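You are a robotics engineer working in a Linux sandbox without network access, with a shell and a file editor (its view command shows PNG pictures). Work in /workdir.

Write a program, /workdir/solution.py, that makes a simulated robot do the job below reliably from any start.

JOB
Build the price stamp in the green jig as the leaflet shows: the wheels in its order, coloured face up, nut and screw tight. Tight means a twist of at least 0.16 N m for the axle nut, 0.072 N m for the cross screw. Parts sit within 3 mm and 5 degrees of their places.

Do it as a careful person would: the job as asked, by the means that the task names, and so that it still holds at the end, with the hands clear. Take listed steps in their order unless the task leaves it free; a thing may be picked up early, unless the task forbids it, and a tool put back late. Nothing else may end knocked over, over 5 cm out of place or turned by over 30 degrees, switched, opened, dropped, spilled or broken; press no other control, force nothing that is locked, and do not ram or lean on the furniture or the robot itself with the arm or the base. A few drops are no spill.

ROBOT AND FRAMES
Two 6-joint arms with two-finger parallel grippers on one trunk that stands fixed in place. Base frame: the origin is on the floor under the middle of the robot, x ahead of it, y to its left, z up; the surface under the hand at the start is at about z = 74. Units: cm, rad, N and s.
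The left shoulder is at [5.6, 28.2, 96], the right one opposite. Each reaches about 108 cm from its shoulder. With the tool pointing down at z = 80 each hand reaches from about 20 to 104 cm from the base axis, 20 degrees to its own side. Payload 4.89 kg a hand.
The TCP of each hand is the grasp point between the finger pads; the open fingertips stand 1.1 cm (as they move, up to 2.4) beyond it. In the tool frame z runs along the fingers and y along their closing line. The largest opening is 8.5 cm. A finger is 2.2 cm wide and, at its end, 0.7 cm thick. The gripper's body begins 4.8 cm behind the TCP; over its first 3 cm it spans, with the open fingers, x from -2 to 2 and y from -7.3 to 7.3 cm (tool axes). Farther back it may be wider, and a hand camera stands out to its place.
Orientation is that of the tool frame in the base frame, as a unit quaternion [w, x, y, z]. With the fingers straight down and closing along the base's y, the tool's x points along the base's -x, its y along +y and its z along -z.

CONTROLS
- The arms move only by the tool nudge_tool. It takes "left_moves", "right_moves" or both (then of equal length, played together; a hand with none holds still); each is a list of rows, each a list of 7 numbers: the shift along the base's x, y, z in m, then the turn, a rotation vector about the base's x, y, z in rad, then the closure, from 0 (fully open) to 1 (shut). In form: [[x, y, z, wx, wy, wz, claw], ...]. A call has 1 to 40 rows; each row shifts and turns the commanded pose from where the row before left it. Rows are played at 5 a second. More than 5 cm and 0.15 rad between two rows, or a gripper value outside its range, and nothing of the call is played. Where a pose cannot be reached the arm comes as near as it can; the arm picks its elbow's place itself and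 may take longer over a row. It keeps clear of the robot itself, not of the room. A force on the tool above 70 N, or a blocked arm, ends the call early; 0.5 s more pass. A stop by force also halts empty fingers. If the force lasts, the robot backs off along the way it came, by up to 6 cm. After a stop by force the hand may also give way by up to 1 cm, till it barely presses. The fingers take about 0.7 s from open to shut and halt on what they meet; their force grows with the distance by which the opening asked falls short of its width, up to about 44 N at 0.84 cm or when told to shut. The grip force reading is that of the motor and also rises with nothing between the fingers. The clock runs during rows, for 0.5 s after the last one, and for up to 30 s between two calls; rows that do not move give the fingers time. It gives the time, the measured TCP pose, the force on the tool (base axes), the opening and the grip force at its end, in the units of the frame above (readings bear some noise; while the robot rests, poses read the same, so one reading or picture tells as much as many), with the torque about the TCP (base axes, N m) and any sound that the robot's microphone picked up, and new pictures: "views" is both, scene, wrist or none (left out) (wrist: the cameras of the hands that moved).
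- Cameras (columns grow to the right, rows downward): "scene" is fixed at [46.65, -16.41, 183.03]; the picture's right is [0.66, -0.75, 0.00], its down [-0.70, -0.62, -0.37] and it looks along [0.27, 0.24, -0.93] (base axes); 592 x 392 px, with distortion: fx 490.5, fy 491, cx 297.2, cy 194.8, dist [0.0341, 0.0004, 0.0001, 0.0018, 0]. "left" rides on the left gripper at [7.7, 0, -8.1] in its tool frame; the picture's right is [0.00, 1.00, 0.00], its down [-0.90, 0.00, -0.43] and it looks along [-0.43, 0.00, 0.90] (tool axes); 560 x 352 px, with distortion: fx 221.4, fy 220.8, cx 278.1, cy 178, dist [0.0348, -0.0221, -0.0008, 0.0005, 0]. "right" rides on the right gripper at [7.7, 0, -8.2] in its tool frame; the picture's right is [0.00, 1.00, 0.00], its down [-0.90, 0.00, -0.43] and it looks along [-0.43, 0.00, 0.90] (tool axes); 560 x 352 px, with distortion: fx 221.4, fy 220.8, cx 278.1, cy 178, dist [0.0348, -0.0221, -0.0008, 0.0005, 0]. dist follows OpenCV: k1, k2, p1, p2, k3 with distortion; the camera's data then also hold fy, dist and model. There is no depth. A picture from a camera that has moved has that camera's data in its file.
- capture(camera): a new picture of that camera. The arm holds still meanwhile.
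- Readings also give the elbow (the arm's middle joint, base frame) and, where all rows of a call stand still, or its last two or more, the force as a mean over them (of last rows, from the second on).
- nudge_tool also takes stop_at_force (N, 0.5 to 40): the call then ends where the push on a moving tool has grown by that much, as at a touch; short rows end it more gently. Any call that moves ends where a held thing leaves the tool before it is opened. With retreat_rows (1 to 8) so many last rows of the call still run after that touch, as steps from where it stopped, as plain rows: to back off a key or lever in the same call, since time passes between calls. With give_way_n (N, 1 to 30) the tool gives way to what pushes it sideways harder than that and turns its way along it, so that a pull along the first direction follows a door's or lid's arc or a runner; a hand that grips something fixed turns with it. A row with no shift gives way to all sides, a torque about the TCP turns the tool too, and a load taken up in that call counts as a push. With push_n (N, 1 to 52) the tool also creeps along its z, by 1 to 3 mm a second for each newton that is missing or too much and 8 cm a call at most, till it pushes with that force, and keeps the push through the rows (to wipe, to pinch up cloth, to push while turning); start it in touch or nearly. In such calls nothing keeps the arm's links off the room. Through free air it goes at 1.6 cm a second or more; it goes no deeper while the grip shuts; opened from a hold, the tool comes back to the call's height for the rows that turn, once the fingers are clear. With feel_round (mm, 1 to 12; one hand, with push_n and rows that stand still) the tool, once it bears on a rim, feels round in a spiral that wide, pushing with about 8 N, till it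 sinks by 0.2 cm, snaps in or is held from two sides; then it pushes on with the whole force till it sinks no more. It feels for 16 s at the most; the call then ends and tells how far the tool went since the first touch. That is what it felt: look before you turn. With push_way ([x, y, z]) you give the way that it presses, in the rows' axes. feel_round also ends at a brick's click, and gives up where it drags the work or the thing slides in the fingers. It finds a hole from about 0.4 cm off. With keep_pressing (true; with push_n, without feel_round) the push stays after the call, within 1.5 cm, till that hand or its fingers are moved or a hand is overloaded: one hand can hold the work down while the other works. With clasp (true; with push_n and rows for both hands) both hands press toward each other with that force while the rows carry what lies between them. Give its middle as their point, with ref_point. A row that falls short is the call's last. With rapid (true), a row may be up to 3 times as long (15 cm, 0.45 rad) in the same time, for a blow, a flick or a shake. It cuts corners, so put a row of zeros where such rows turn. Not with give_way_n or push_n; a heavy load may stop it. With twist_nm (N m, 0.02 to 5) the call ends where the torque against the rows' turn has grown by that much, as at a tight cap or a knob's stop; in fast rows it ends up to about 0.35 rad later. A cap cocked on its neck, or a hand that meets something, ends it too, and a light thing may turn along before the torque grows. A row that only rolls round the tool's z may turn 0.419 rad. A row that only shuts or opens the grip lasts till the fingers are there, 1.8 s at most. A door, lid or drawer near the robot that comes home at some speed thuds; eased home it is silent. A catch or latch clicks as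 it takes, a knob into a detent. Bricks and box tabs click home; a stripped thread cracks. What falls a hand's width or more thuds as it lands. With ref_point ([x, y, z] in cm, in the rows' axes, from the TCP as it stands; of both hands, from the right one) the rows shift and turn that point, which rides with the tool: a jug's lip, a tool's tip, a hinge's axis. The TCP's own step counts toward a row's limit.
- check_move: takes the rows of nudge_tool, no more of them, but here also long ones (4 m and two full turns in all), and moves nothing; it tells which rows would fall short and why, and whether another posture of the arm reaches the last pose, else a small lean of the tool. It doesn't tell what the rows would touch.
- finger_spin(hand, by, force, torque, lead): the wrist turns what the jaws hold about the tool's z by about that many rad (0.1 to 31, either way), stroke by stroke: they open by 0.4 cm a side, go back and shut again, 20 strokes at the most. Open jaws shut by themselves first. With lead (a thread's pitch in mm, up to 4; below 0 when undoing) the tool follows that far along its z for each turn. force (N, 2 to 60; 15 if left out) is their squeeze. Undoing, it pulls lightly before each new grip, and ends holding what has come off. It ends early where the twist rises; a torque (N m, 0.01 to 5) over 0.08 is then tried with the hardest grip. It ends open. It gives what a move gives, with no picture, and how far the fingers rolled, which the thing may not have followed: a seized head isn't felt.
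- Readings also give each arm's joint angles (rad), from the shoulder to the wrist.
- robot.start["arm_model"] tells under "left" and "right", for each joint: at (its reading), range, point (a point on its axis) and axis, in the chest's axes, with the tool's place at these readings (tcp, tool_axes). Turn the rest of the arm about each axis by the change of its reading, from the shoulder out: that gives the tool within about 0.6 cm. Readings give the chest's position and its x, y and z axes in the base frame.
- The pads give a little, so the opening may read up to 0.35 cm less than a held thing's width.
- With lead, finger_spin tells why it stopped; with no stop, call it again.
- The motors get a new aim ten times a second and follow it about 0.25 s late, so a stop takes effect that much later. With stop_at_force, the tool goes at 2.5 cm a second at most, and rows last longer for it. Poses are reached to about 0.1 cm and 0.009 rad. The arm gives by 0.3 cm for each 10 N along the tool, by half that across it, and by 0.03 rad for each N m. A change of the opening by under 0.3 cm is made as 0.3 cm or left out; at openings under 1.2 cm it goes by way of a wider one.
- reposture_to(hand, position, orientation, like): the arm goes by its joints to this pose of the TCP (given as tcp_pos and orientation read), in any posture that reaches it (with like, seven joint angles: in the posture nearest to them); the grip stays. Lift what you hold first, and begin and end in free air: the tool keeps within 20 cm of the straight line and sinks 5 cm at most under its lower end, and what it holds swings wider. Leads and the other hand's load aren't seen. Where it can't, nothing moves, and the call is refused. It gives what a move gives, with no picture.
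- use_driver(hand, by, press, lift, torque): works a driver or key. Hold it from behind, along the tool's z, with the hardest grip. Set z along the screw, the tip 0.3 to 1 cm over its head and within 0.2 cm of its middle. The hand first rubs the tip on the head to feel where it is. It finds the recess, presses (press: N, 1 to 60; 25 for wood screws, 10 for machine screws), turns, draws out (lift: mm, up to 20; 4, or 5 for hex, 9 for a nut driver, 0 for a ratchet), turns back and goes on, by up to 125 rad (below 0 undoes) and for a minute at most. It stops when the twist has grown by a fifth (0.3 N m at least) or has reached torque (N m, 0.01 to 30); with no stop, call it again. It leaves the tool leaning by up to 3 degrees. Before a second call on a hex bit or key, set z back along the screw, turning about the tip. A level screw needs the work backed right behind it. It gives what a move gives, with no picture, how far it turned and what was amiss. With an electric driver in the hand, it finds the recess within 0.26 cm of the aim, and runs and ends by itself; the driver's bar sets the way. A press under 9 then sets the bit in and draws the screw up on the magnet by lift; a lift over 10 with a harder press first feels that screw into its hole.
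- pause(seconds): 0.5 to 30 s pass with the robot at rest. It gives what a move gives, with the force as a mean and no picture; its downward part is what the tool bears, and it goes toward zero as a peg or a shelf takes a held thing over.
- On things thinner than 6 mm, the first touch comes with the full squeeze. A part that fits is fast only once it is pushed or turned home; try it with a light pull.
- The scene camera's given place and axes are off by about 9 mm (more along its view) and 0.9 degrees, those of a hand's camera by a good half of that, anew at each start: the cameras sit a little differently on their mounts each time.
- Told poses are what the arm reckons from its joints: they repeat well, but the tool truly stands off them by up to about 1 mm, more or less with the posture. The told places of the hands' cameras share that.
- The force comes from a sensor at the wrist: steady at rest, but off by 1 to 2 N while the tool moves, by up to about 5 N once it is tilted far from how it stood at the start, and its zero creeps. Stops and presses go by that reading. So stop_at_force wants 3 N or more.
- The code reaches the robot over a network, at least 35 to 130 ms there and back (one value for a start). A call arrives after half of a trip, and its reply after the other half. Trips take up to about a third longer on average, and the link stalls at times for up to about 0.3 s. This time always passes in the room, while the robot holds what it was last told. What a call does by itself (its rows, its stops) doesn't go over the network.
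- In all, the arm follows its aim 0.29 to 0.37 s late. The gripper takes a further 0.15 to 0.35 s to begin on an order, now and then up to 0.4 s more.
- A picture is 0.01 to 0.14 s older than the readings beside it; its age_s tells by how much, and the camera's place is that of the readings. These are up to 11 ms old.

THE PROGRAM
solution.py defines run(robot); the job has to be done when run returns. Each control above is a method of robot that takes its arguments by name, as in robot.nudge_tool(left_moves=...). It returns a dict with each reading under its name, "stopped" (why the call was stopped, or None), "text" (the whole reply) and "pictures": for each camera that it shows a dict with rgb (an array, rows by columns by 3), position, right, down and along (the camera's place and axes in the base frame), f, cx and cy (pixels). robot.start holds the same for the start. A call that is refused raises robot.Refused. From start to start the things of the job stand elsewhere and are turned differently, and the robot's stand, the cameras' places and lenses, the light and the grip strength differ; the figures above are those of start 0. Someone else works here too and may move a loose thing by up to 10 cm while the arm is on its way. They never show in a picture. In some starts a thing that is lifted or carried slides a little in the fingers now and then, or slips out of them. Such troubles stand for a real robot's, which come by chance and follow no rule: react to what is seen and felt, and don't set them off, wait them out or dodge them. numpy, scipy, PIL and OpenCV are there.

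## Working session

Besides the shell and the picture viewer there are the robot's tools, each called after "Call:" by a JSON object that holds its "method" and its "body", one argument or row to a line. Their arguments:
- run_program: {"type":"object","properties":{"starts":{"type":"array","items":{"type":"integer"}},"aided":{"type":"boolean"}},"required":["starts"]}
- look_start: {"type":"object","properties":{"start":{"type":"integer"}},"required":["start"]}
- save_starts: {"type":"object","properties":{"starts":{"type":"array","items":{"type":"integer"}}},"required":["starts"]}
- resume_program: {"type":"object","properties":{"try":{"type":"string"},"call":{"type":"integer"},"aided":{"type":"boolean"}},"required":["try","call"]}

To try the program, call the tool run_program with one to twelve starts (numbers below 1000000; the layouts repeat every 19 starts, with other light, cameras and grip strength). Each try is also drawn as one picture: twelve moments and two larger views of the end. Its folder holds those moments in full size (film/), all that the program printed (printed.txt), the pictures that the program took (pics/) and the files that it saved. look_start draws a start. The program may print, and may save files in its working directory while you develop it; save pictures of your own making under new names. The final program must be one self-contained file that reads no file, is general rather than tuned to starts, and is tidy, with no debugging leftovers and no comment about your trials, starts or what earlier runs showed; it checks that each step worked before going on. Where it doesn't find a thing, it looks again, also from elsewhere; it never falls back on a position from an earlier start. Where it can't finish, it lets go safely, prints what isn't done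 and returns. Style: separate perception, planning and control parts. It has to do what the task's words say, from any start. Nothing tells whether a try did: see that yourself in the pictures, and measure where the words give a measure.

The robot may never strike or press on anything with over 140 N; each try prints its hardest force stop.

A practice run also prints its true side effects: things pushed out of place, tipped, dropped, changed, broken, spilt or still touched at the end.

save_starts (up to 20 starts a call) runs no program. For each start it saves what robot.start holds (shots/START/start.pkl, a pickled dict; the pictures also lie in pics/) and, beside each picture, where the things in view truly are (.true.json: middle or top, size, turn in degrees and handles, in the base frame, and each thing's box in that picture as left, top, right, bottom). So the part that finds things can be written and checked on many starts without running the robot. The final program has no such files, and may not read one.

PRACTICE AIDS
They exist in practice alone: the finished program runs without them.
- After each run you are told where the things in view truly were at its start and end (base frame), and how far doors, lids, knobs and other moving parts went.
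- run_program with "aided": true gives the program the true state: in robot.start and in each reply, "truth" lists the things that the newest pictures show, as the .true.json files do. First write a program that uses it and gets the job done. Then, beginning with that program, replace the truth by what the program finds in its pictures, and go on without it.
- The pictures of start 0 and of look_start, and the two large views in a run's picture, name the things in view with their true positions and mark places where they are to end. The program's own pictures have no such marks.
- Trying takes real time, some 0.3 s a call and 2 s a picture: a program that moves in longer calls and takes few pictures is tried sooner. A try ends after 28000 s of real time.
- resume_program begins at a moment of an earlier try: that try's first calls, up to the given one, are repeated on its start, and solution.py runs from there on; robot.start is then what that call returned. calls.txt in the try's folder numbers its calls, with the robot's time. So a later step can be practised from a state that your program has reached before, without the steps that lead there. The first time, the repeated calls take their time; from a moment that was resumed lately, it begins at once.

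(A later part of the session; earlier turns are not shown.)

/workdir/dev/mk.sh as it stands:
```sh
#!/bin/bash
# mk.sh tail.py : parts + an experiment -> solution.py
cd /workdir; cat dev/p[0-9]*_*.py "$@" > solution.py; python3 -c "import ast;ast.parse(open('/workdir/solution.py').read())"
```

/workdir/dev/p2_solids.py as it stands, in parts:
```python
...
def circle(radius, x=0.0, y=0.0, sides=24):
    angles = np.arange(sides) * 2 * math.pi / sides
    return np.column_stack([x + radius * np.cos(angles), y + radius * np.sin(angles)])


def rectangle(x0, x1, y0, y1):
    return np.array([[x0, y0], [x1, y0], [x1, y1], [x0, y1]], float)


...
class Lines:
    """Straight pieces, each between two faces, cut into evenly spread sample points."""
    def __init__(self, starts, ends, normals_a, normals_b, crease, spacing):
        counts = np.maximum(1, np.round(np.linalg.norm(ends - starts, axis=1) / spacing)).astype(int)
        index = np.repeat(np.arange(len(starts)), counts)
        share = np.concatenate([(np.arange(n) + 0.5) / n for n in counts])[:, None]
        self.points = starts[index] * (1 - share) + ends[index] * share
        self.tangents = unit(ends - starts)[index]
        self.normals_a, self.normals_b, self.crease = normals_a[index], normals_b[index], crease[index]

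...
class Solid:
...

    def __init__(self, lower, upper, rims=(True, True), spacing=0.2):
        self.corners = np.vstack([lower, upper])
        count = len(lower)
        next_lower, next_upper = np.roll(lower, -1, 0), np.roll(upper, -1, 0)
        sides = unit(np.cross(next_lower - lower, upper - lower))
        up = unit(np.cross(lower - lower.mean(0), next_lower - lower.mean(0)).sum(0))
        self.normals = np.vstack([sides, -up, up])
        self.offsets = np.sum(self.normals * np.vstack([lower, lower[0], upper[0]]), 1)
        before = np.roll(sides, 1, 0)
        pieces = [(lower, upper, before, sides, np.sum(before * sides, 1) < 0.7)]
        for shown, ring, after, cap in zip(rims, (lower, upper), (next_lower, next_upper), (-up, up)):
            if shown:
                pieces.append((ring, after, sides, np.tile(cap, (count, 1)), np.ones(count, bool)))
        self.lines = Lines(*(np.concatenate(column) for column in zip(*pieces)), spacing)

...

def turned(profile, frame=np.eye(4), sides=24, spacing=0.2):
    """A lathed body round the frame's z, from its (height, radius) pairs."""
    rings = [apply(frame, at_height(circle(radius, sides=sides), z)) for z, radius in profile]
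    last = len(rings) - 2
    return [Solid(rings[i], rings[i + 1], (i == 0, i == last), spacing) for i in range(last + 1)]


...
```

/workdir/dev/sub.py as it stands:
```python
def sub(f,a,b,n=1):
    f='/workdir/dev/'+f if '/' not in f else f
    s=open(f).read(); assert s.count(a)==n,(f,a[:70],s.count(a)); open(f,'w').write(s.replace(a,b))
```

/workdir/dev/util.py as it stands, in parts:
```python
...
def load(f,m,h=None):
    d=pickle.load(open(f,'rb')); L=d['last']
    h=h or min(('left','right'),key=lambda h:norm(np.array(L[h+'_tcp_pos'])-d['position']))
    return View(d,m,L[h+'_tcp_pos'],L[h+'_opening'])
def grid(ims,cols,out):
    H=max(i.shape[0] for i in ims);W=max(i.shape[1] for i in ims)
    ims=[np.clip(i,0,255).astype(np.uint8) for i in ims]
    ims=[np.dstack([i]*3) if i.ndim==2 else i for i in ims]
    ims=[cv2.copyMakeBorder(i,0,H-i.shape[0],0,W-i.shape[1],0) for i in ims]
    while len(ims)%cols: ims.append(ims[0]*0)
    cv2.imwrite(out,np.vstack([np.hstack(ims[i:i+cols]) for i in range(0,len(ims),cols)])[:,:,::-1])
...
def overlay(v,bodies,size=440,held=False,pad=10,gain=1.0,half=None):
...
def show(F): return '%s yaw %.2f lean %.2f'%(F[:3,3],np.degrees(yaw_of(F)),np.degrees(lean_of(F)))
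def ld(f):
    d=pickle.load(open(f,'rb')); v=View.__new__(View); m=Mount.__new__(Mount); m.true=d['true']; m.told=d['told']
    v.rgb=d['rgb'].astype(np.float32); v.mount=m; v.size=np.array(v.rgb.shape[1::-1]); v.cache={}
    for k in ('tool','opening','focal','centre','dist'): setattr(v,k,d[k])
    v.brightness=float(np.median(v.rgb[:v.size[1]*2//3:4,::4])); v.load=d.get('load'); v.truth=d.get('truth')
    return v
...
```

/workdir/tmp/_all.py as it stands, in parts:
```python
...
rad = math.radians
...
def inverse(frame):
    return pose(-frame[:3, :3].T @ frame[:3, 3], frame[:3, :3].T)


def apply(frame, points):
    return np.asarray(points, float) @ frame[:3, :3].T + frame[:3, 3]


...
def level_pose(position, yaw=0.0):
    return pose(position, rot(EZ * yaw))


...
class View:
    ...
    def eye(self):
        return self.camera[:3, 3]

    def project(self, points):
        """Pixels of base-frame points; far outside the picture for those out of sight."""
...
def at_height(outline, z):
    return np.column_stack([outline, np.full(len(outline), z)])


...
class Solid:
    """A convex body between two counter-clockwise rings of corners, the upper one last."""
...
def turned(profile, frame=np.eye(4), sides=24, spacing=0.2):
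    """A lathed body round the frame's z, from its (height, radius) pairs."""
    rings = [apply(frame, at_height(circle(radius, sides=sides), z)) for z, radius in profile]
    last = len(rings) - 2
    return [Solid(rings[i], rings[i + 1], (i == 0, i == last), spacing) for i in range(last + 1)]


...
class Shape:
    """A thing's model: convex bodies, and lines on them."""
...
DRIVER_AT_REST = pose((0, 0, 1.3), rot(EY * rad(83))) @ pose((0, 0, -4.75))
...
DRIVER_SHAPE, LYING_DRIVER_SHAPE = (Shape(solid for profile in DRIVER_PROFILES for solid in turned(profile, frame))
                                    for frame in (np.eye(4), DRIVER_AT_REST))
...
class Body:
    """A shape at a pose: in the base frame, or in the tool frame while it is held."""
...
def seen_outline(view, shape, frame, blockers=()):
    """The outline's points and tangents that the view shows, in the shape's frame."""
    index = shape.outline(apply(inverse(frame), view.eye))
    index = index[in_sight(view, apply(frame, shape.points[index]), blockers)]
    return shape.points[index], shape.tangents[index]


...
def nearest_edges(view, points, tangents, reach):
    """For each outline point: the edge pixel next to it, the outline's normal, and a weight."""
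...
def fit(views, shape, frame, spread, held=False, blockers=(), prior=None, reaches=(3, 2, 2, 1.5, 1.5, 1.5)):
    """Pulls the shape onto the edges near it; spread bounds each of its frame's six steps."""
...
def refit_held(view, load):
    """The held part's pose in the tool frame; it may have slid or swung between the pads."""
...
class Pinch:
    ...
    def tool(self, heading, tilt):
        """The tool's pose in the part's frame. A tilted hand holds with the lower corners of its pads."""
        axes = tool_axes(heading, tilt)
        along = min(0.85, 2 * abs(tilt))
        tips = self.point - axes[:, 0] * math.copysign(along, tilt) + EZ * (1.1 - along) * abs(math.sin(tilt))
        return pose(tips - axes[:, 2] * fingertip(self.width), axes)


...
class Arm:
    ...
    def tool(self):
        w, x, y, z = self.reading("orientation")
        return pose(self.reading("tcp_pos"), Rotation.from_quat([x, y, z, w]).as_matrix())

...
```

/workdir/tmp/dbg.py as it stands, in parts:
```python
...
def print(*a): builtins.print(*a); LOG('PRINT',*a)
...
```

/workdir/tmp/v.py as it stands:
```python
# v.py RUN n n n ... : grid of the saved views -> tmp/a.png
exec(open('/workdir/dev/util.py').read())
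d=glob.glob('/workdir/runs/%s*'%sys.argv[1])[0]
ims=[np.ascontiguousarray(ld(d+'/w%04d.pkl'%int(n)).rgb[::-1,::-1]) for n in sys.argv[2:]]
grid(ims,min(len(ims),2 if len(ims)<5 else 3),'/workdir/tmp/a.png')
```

View /workdir/runs/024_start2/film.png

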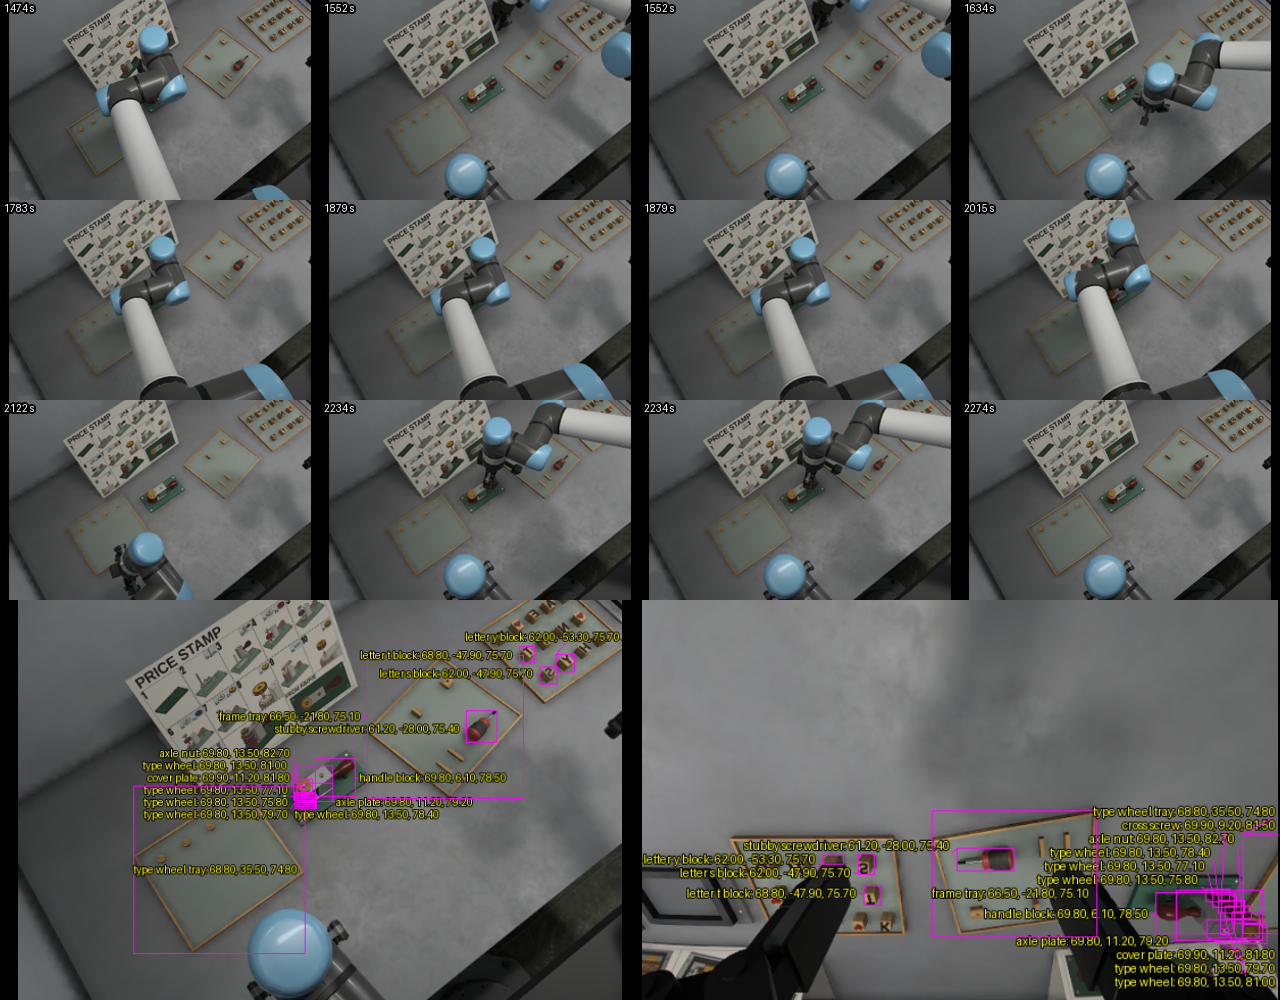

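```bash
cd /workdir; sed -n 820,845p runs/024_start2/calls.txt; cat > tmp/e10.py <<'EOF'

def run(robot):
    log=open('log.txt','w')
    def P(*a): print(*a,file=log,flush=True)
    def tr(tag):
        r=robot.capture(camera='left'); T={t['name']:t for t in r['truth']}
        P('   ',tag,[(k,T[k]['centre'],T[k]['yaw'],T[k]['tilt']) for k in ('cross screw','handle block','cover plate','stubby screwdriver') if k in T])
    tr('before')
    for tq in (.11,.11,.11,.13,.16,.2,.25,.3,.4):
        r=robot.use_driver(hand='left',by=40.,press=10,lift=4,torque=tq)
        P(tq,r['t'],r['left_tcp_pos'],r['left_wrist_force'],r['left_torque'],' / '.join(l for l in r['text'].split('\n') if not l.startswith(('left_','right_','chest','t:','left joints','right joints'))),[k for k in r if not k.startswith(('left_','right_','chest'))])
        tr('after')
        robot.nudge_tool(left_moves=[[0,0,.005,0,0,0,1],[0,0,0,0,0,0,1]])
EOF
dev/mk.sh tmp/e10.py; python3 tmp/v.py 024 804 820 828 842
```

```text
820 1970.5 s capture
821 1972.0 s nudge_tool
822 1973.0 s nudge_tool
823 1974.1 s nudge_tool
824 1975.2 s nudge_tool
825 2014.5 s use_driver
826 2015.8 s nudge_tool
827 2019.3 s nudge_tool
828 2019.4 s capture
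829 2021.0 s nudge_tool
830 2026.3 s nudge_tool
831 2029.3 s nudge_tool
832 2030.4 s nudge_tool
833 2031.5 s nudge_tool
834 2032.5 s nudge_tool
835 2033.6 s nudge_tool
836 2036.4 s nudge_tool
837 2038.1 s nudge_tool
838 2040.6 s nudge_tool
839 2042.5 s nudge_tool
840 2047.3 s nudge_tool
841 2048.8 s nudge_tool
842 2048.9 s capture
843 2054.3 s nudge_tool
844 2057.4 s nudge_tool
845 2058.5 s nudge_tool
```

Call:
{"method": "resume_program", "body": {
  "try": "024_start2",
  "call": 824,
  "aided": true
}}

```text
start 2: the program ran to its end; ended at 2176 s after 28 calls; force stops 0; side effects: price driver is still touched; picture: runs/025_start2/film.png
truly, at the start (base frame, cm): axle plate middle [65.0, -15.8, 78.7], turned -78.0 degrees; handle block middle [75.6, 14.8, 76.9], turned -148.0 degrees; cover plate middle [58.8, -16.8, 75.5], turned -78.0 degrees; type wheel middle [62.5, 33.2, 74.9], turned 91.0 degrees; spacer middle [76.4, 44.2, 75.5], turned -90.0 degrees; type wheel middle [44.2, 24.1, 74.4], turned 119.0 degrees; spacer middle [76.4, 38.4, 75.5], turned -90.0 degrees; type wheel middle [51.8, 14.4, 74.4], turned -161.0 degrees; spacer middle [76.4, 32.6, 75.5], turned -90.0 degrees; type wheel middle [60.3, 16.1, 74.4], turned -137.0 degrees; spacer middle [76.4, 26.8, 75.5], turned -90.0 degrees; type wheel middle [81.8, 56.7, 74.4], turned -13.0 degrees; axle nut middle [60.9, 1.8, 74.7], turned 110.0 degrees; cross screw middle [93.0, -16.5, 74.4], turned -12.0 degrees; stubby screwdriver middle [61.1, -28.1, 76.1], turned -78.0 degrees; frame tray middle [66.5, -21.8, 75.1], turned -78.0 degrees
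truly, at the end (base frame, cm): axle plate middle [69.8, 11.2, 79.2], turned -90.0 degrees; handle block middle [69.8, 6.0, 78.5], turned -91.0 degrees; cover plate middle [69.9, 11.1, 81.8], turned -89.0 degrees; type wheel middle [69.8, 13.4, 75.8], turned -5.0 degrees; type wheel middle [69.8, 13.4, 77.1], turned 34.0 degrees; type wheel middle [69.9, 13.5, 78.4], turned -171.0 degrees; type wheel middle [69.9, 13.5, 79.7], turned 78.0 degrees; type wheel middle [69.9, 13.4, 81.0], turned -171.0 degrees; axle nut middle [69.8, 13.5, 82.7], turned 110.0 degrees; cross screw middle [69.9, 9.1, 81.9], turned -98.0 degrees; stubby screwdriver middle [64.8, 11.7, 79.3], turned 85.0 degrees; type wheel tray middle [68.8, 35.5, 74.8], turned -90.0 degrees; price stamp leaflet middle [93.5, 9.5, 87.3], turned -86.0 degrees; frame tray middle [66.5, -21.8, 75.1], turned -78.0 degrees; letter s block middle [62.0, -47.9, 75.7], turned -94.0 degrees; letter y block middle [62.0, -53.3, 75.7], turned -90.0 degrees
```

View /workdir/tmp/a.png

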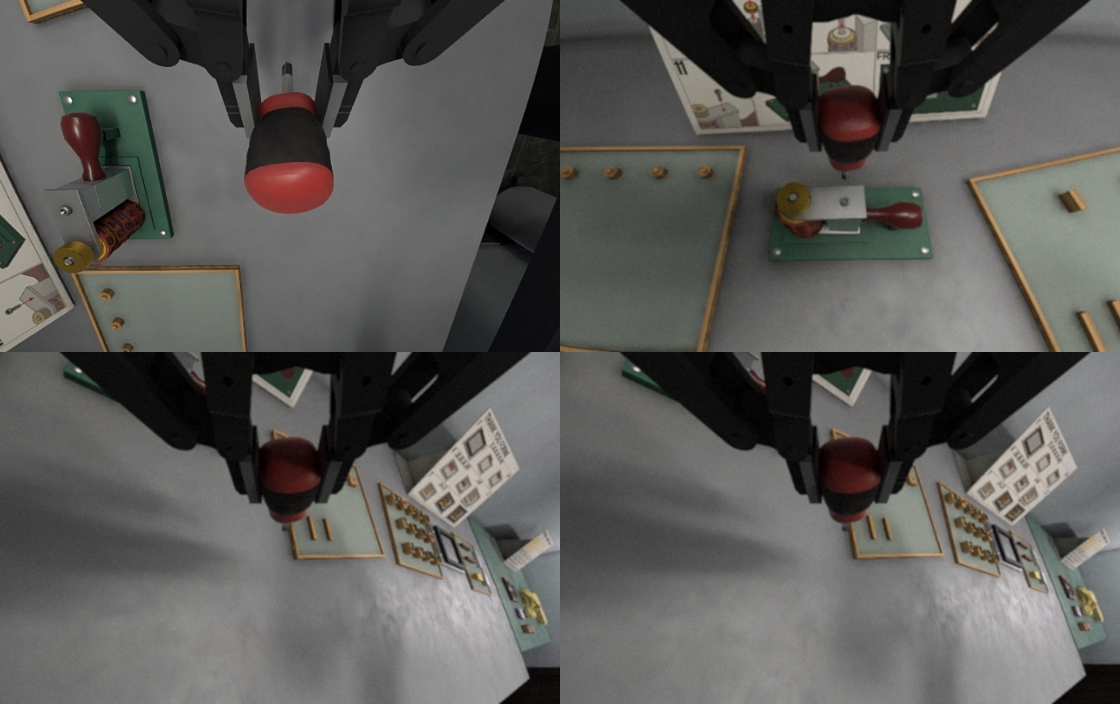

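```bash
cd /workdir; cat runs/025_start2/log.txt | cut -c1-420; python3 - <<'EOF'
exec(open('/workdir/dev/util.py').read())
d='/workdir/runs/024_start2'
ims=[]
for n in (804,924,820,828):
    v=ld(d+'/w%04d.pkl'%n); S=LYING_DRIVER_SHAPE if n in (804,924) else DRIVER_SHAPE
    b=refit_held(v,Body(S,v.load)); ims.append(overlay(v,[b],size=440,held=True,gain=1.8))
    print(n,show(v.tool@b.frame),[t for t in v.truth if 'driver' in t['name']])
for n in (788,790):
    v=ld(d+'/w%04d.pkl'%n); b=fit([v],LYING_DRIVER_SHAPE,level_pose((61.02,-27.98,74.5),rad(100.7)),(.1,.1,0,0,.02,.02)); ims.append(overlay(v,[b],size=440,gain=1.5))
grid(ims,3,'tmp/a.png')
EOF
```

```text
    before [('cross screw', [69.8, 9.1, 82.0], -79.0, 0), ('handle block', [69.8, 6.0, 78.5], -91.0, 0), ('cover plate', [69.9, 11.2, 81.8], -90.0, 2), ('stubby screwdriver', [70.2, 9.2, 87.5], -77.0, 84)]
0.11 1874.1 [70.4, 8.87, 92.12] [1.7, 0.5, -0.6] [-0.13, 0.23, 0.0] turned: 0.89 ['stopped', 'text', 't', 'turned', 'truth', 'pictures']
    after [('cross screw', [69.8, 9.3, 81.9], 111.0, 0), ('handle block', [69.7, 6.1, 78.5], -92.0, 0), ('cover plate', [69.8, 11.2, 81.8], -91.0, 2), ('stubby screwdriver', [70.0, 9.0, 87.3], 98.0, 85)]
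0.11 1898.2 [69.3, 9.38, 91.8] [1.2, 0.6, 1.7] [-0.02, 0.23, 0.02] turned: 3.473 / stopped: the bit has left its recess ['stopped', 'text', 't', 'turned', 'truth', 'pictures']
    after [('cross screw', [69.8, 9.3, 81.9], -120.0, 0), ('handle block', [69.7, 6.1, 78.5], -92.0, 0), ('cover plate', [69.9, 11.2, 81.8], -90.0, 2), ('stubby screwdriver', [69.0, 9.6, 87.0], 88.0, 81)]
0.11 1951.3 [68.9, 8.76, 92.18] [1.1, 0.0, -0.3] [-0.01, 0.13, -0.01] turned: 10.891 ['stopped', 'text', 't', 'turned', 'truth', 'pictures']
    after [('cross screw', [69.8, 9.2, 81.9], -122.0, 0), ('handle block', [69.6, 6.1, 78.5], -93.0, 0), ('cover plate', [69.9, 11.2, 81.8], -90.0, 0), ('stubby screwdriver', [68.6, 9.1, 87.4], 84.0, 80)]
0.13 2015.5 [68.83, 9.02, 91.23] [1.0, -0.2, -0.1] [0.03, 0.22, -0.01] turned: 0.0 / stopped: the bit has found no recess ['stopped', 'text', 't', 'turned', 'truth', 'pictures']
    after [('cross screw', [69.9, 9.2, 81.9], -122.0, 0), ('handle block', [69.7, 6.1, 78.5], -93.0, 0), ('cover plate', [69.9, 11.2, 81.8], -88.0, 1), ('stubby screwdriver', [68.5, 8.6, 86.4], -157.0, 77)]
0.16 2027.9 [68.65, 8.9, 90.94] [1.3, -0.1, -0.4] [0.02, 0.14, -0.01] turned: 0.0 / stopped: the bit has slid off the head ['stopped', 'text', 't', 'turned', 'truth', 'pictures']
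    after [('cross screw', [69.8, 9.2, 81.9], -122.0, 0), ('handle block', [69.7, 6.1, 78.5], -93.0, 0), ('cover plate', [69.9, 11.2, 81.8], -88.0, 1), ('stubby screwdriver', [68.2, 8.6, 86.1], -177.0, 77)]
0.2 2079.3 [67.63, 10.63, 87.35] [1.5, 0.2, 1.6] [-0.08, 0.16, 0.01] turned: 12.078 / stopped: the bit has left its recess ['stopped', 'text', 't', 'turned', 'truth', 'pictures']
    after [('cross screw', [69.9, 9.1, 81.9], -99.0, 0), ('handle block', [69.8, 6.0, 78.5], -91.0, 0), ('cover plate', [69.9, 11.1, 81.8], -89.0, 0), ('stubby screwdriver', [67.2, 10.8, 82.5], 119.0, 79)]
0.25 2102.8 [66.9, 10.93, 87.18] [1.2, 0.1, 0.2] [-0.02, 0.13, 0.0] turned: 0.0 / stopped: the bit has slid off the head ['stopped', 'text', 't', 'turned', 'truth', 'pictures']
    after [('cross screw', [69.9, 9.1, 81.9], -99.0, 0), ('handle block', [69.8, 6.0, 78.5], -91.0, 0), ('cover plate', [69.9, 11.1, 81.8], -89.0, 2), ('stubby screwdriver', [66.6, 10.6, 82.3], -149.0, 79)]
0.3 2154.9 [66.24, 10.97, 83.63] [0.5, 0.7, 0.5] [0.04, 0.15, 0.02] turned: 3.665 / stopped: the work gives way under the push ['stopped', 'text', 't', 'turned', 'truth', 'pictures']
    after [('cross screw', [69.9, 9.1, 81.9], -98.0, 0), ('handle block', [69.8, 6.0, 78.5], -91.0, 0), ('cover plate', [70.0, 11.2, 81.8], -88.0, 2), ('stubby screwdriver', [65.7, 10.5, 78.8], -156.0, 76)]
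0.4 2174.3 [65.08, 11.07, 83.65] [0.8, 0.7, 2.2] [-0.1, 0.12, 0.02] turned: 0.803 / stopped: the bit has left its recess ['stopped', 'text', 't', 'turned', 'truth', 'pictures']
    after [('cross screw', [69.9, 9.1, 81.9], -98.0, 0), ('handle block', [69.8, 6.0, 78.5], -91.0, 0), ('cover plate', [69.9, 11.1, 81.8], -89.0, 2), ('stubby screwdriver', [64.8, 11.7, 78.8], 85.0, 75)]
804 [50.777  2.06  87.164] yaw 88.09 lean 45.78 [{'name': 'stubby screwdriver', 'centre': [50.9, 0.8, 88.2], 'size': [9.5, 3.6, 3.3], 'yaw': -89.0, 'tilt': 46, 'foot_top_z': [83.6, 92.8], 'handles': [[50.8, 2.6, 90.1]]}]
924 [52.604  7.485 75.978] yaw 149.45 lean 0.19 [{'name': 'stubby screwdriver', 'centre': [52.7, 7.6, 76.9], 'size': [9.5, 3.6, 3.3], 'yaw': -28.0, 'tilt': 154, 'foot_top_z': [73.7, 80.2], 'handles': [[50.5, 8.7, 77.6]]}]
820 [71.241  9.239 83.499] yaw 88.33 lean 0.68 [{'name': 'stubby screwdriver', 'centre': [71.4, 8.8, 88.1], 'size': [9.5, 3.6, 3.3], 'yaw': -77.0, 'tilt': 83, 'foot_top_z': [83.1, 93.0], 'handles': [[71.3, 9.2, 90.7]]}]
828 [50.816 -1.578 84.109] yaw 87.93 lean 37.25 [{'name': 'stubby screwdriver', 'centre': [50.9, 0.6, 87.9], 'size': [9.5, 3.6, 3.3], 'yaw': -87.0, 'tilt': 46, 'foot_top_z': [83.3, 92.5], 'handles': [[50.9, 2.5, 89.7]]}]
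```

View /workdir/tmp/a.png

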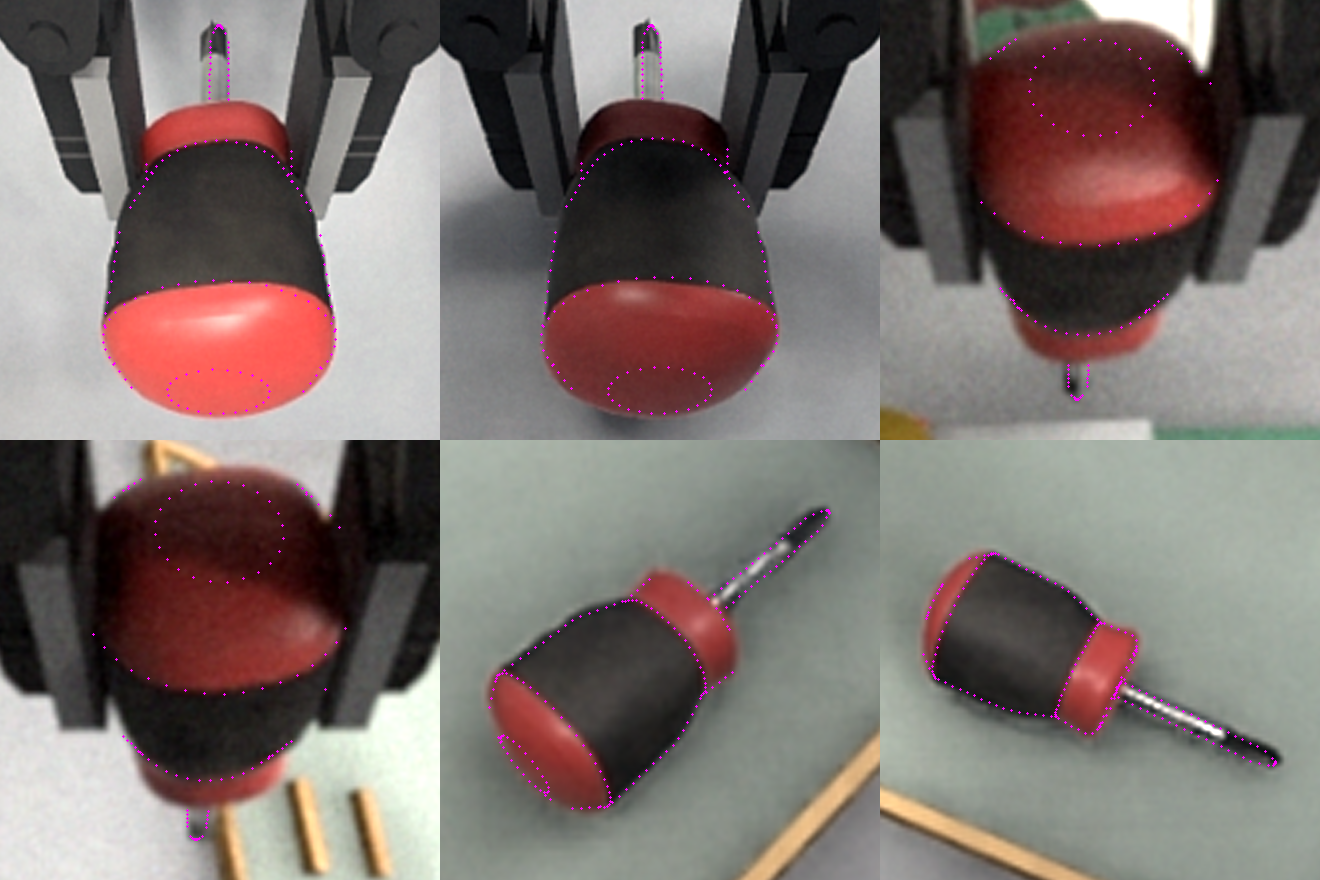

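```bash
cd /workdir; export OMP_NUM_THREADS=1 OPENBLAS_NUM_THREADS=1; cat > tmp/t39.py <<'EOF'
exec(open('/workdir/dev/util.py').read())
d='/workdir/runs/024_start2'
sets=[]
for n in (804,924): v=ld(d+'/w%04d.pkl'%n); sets.append([[v],v.tool@v.load@DRIVER_AT_REST])
for n in (820,828): v=ld(d+'/w%04d.pkl'%n); sets.append([[v],v.tool@v.load])
sets.append([[ld(d+'/w%04d.pkl'%n) for n in (788,790)],level_pose((61.02,-27.98,74.5),rad(100.7))@DRIVER_AT_REST])
sets.append([[ld(d+'/w%04d.pkl'%n) for n in (908,910)],level_pose((52.67,7.47,74.),rad(149.4))@DRIVER_AT_REST])
def model(p):
    n,asp=p[:2]; zs=p[2:10]; rs=p[10:18]
    a=np.arange(24)*2*np.pi/24; c,s=np.cos(a),np.sin(a); ring=np.column_stack([c*asp,s])/((abs(c)**n+abs(s)**n)**(1/n))[:,None]
    rings=[at_height(ring*r,z) for z,r in zip(zs,rs)]
    sol=[Solid(rings[i],rings[i+1],(i in (0,2,5),False)) for i in range(7)]
    return Shape(sol+turned([(0,.05),(p[18],p[19]),(zs[0],p[19])],spacing=.08))
p=np.array([2.5,.95,4.3,4.5,5.4,6.55,7.6,8.55,9.1,9.35,1.1,1.42,1.35,1.7,1.75,1.78,1.35,.7,.45,.2])
def cost(p):
    S=model(p); tot=0;n=0
    for vs,F in sets:
      for v in vs:
        pts,tg=seen_outline(v,S,F); W=apply(F,pts); e,ac,w=nearest_edges(v,W,tg@F[:3,:3].T,3)
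        m=np.sum((e-v.project(W))*ac,1); tot+=np.sum(w*np.exp(-m**2/1.0))/len(m); n+=1
    return -tot/n
for st in (.1,.06,.04,.03,.03):
    for s in sets: s[1]=fit(s[0],model(p),s[1],(.1,.1,.1,.02,.02,.2)).frame
    best=cost(p)
    for i in range(len(p)):
        for sg in (1,-1):
            q=p.copy(); q[i]+=sg*st*(4 if i==0 else .3 if i in (1,19) else 1)
            if np.all(np.diff(q[2:10])>.04):
                c=cost(q)
                if c<best: p,best=q,c; break
print(p,best); ims=[]
for vs,F in sets:
    b=fit(vs,model(p),F,(.1,.1,.1,.02,.02,.2)); print(b.support,show(b.frame),show(b.frame@inverse(DRIVER_AT_REST))); ims.append(overlay(vs[0],[b],gain=1.6))
grid(ims,3,'tmp/a.png')
EOF
time python3 tmp/t39.py
```

```text
[2.5   0.95  4.3   4.34  5.4   6.36  7.67  8.55  9.13  9.29  0.9   1.62  1.35  1.7   1.71  1.78  1.39  0.74  0.52  0.269] -0.7878071948925691
0.8275862336158752 [50.786 -1.827 84.287] yaw 105.94 lean 37.97 [50.522  1.991 87.133] yaw 91.83 lean 46.29
0.8409419655799866 [56.796  5.158 76.796] yaw 84.84 lean 84.38 [52.855  7.721 75.99 ] yaw 148.80 lean 12.09
0.9188459515571594 [71.419  9.293 83.376] yaw 101.47 lean 0.88 [71.096 10.532 87.971] yaw 108.65 lean 83.15
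0.9560672044754028 [50.965 -1.876 83.88 ] yaw 103.04 lean 37.68 [50.648  1.931 86.735] yaw 93.29 lean 45.92
0.8655344247817993 [ 61.897 -32.614  75.278] yaw 107.15 lean 84.86 [ 61.04  -28.004  74.404] yaw 100.44 lean 1.96
0.7908793687820435 [56.78   5.154 74.721] yaw 90.51 lean 84.39 [52.814  7.674 73.903] yaw 149.02 lean 9.53
real	0m7.400s
user	0m7.261s
sys	0m0.116s
```

View /workdir/tmp/a.png

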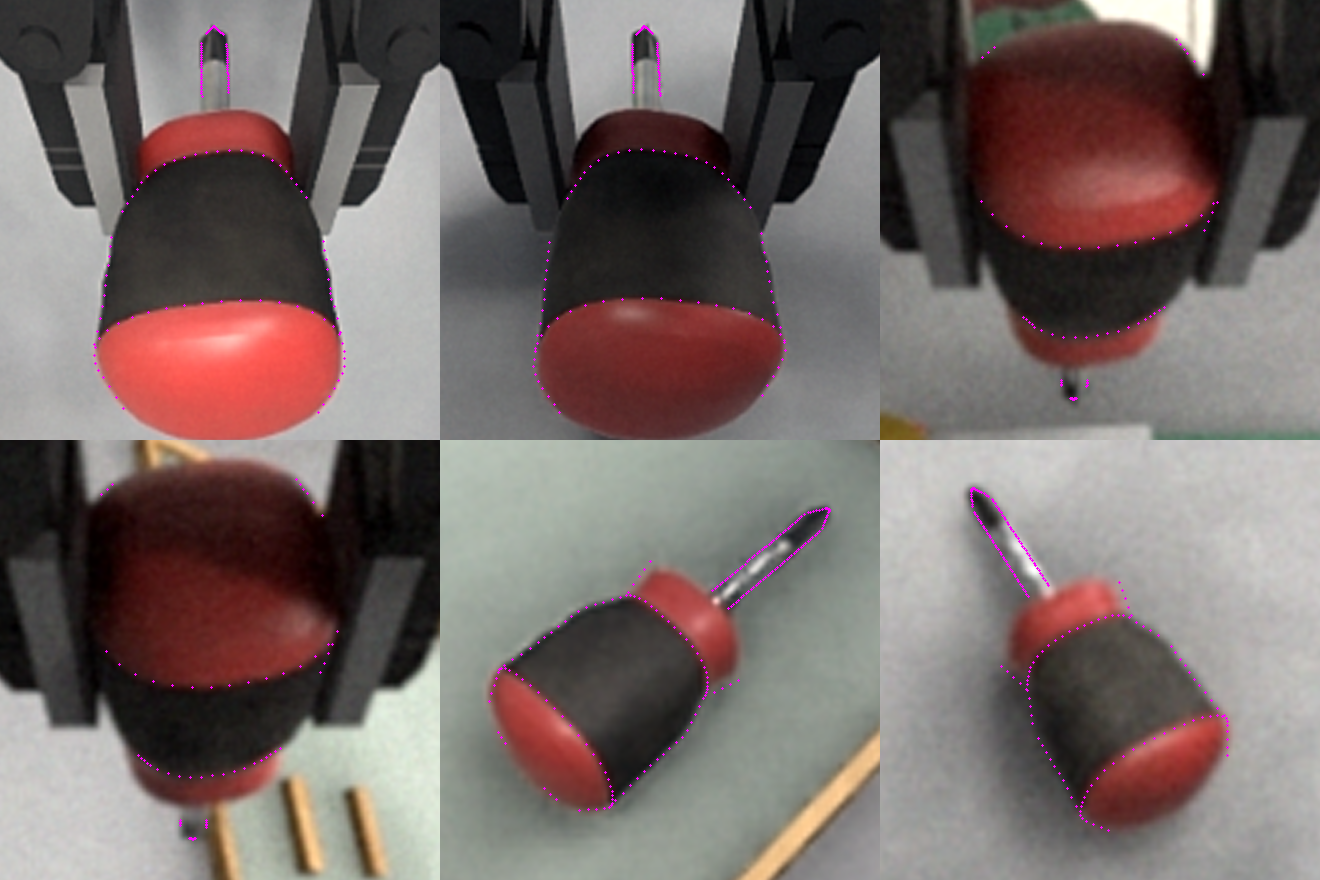

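```bash
cd /workdir; export OMP_NUM_THREADS=1 OPENBLAS_NUM_THREADS=1; python3 - <<'EOF'
exec(open('/workdir/dev/sub.py').read())
sub('dev/p2_solids.py','''    def __init__(self, lower, upper, rims=(True, True), spacing=0.2):
''','''    def __init__(self, lower, upper, rims=(True, True), spacing=0.2, beneath=None):
''')
sub('dev/p2_solids.py','''        self.lines = Lines(*(np''','''        if beneath:
            pieces.append((lower, next_lower, sides, beneath.normals[:count], np.zeros(count, bool)))
        self.lines = Lines(*(np''')
sub('dev/p2_solids.py','''def turned(profile, frame=np.eye(4), sides=24, spacing=0.2):
    """A lathed body round the frame's z, from its (height, radius) pairs."""
    rings = [apply(frame, at_height(circle(radius, sides=sides), z)) for z, radius in profile]
    last = len(rings) - 2
    return [Solid(rings[i], rings[i + 1], (i == 0, i == last), spacing) for i in range(last + 1)]
''','''def turned(profile, frame=np.eye(4), section=circle(1), spacing=0.2, rims=(0, -1)):
    """A lathed body round the frame's z, from its (height, radius) pairs; the rings listed in rims show as lines."""
    rings = [apply(frame, at_height(section * radius, z)) for z, radius in profile]
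    solids = [None]
    for i, (lower, upper) in enumerate(itertools.pairwise(rings)):
        shown = (i in rims, i == len(rings) - 2 and -1 in rims)
        solids.append(Solid(lower, upper, shown, spacing, None if i in rims else solids[-1]))
    return solids[1:]
''')
sub('dev/p2_solids.py','''def rectangle(''','''def rounded_square(power):
    return circle(1) / np.sum(abs(circle(1)) ** power, 1, keepdims=True) ** (1 / power)


def rectangle(''')
s=open('tmp/t39.py').read()
s=s.replace("""    rings=[at_height(ring*r,z) for z,r in zip(zs,rs)]
    sol=[Solid(rings[i],rings[i+1],(i in (0,2,5),False)) for i in range(7)]
""","""    sol=turned(list(zip(zs,rs)),section=ring,rims=(2,5))
""").replace("-np.sum(w*np.exp(-m**2/1.0))/len(m)","").replace(",.45,.2])",",.5,.24])")
open('tmp/t39.py','w').write(s)
EOF
time python3 tmp/t39.py
```

```text
[2.5   0.95  4.27  4.5   5.37  6.32  7.83  8.55  9.07  9.38  1.16  1.42  1.32  1.67  1.75  1.78  1.38  0.77  0.43  0.288] -0.7901568054247484
0.9275362491607666 [50.793 -1.788 84.292] yaw 106.19 lean 37.58 [50.519  2.009 87.165] yaw 91.97 lean 46.69
0.8490493297576904 [56.787  5.159 76.766] yaw 84.12 lean 84.16 [52.853  7.74  75.982] yaw 148.69 lean 12.93
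0.8107047080993652 [71.435  9.254 83.361] yaw 99.07 lean 0.92 [71.158 10.524 87.95 ] yaw 106.42 lean 82.92
0.8443001508712769 [51.01  -1.911 83.854] yaw 101.37 lean 37.77 [50.707  1.904 86.7  ] yaw 93.32 lean 45.64
0.8957446813583374 [ 61.881 -32.59   75.288] yaw 103.43 lean 84.71 [ 61.032 -27.976  74.427] yaw 100.38 lean 1.73
0.7657338380813599 [56.771  5.143 74.717] yaw 83.01 lean 84.28 [52.852  7.743 73.925] yaw 148.44 lean 13.21
real	0m7.120s
user	0m7.008s
sys	0m0.128s
```

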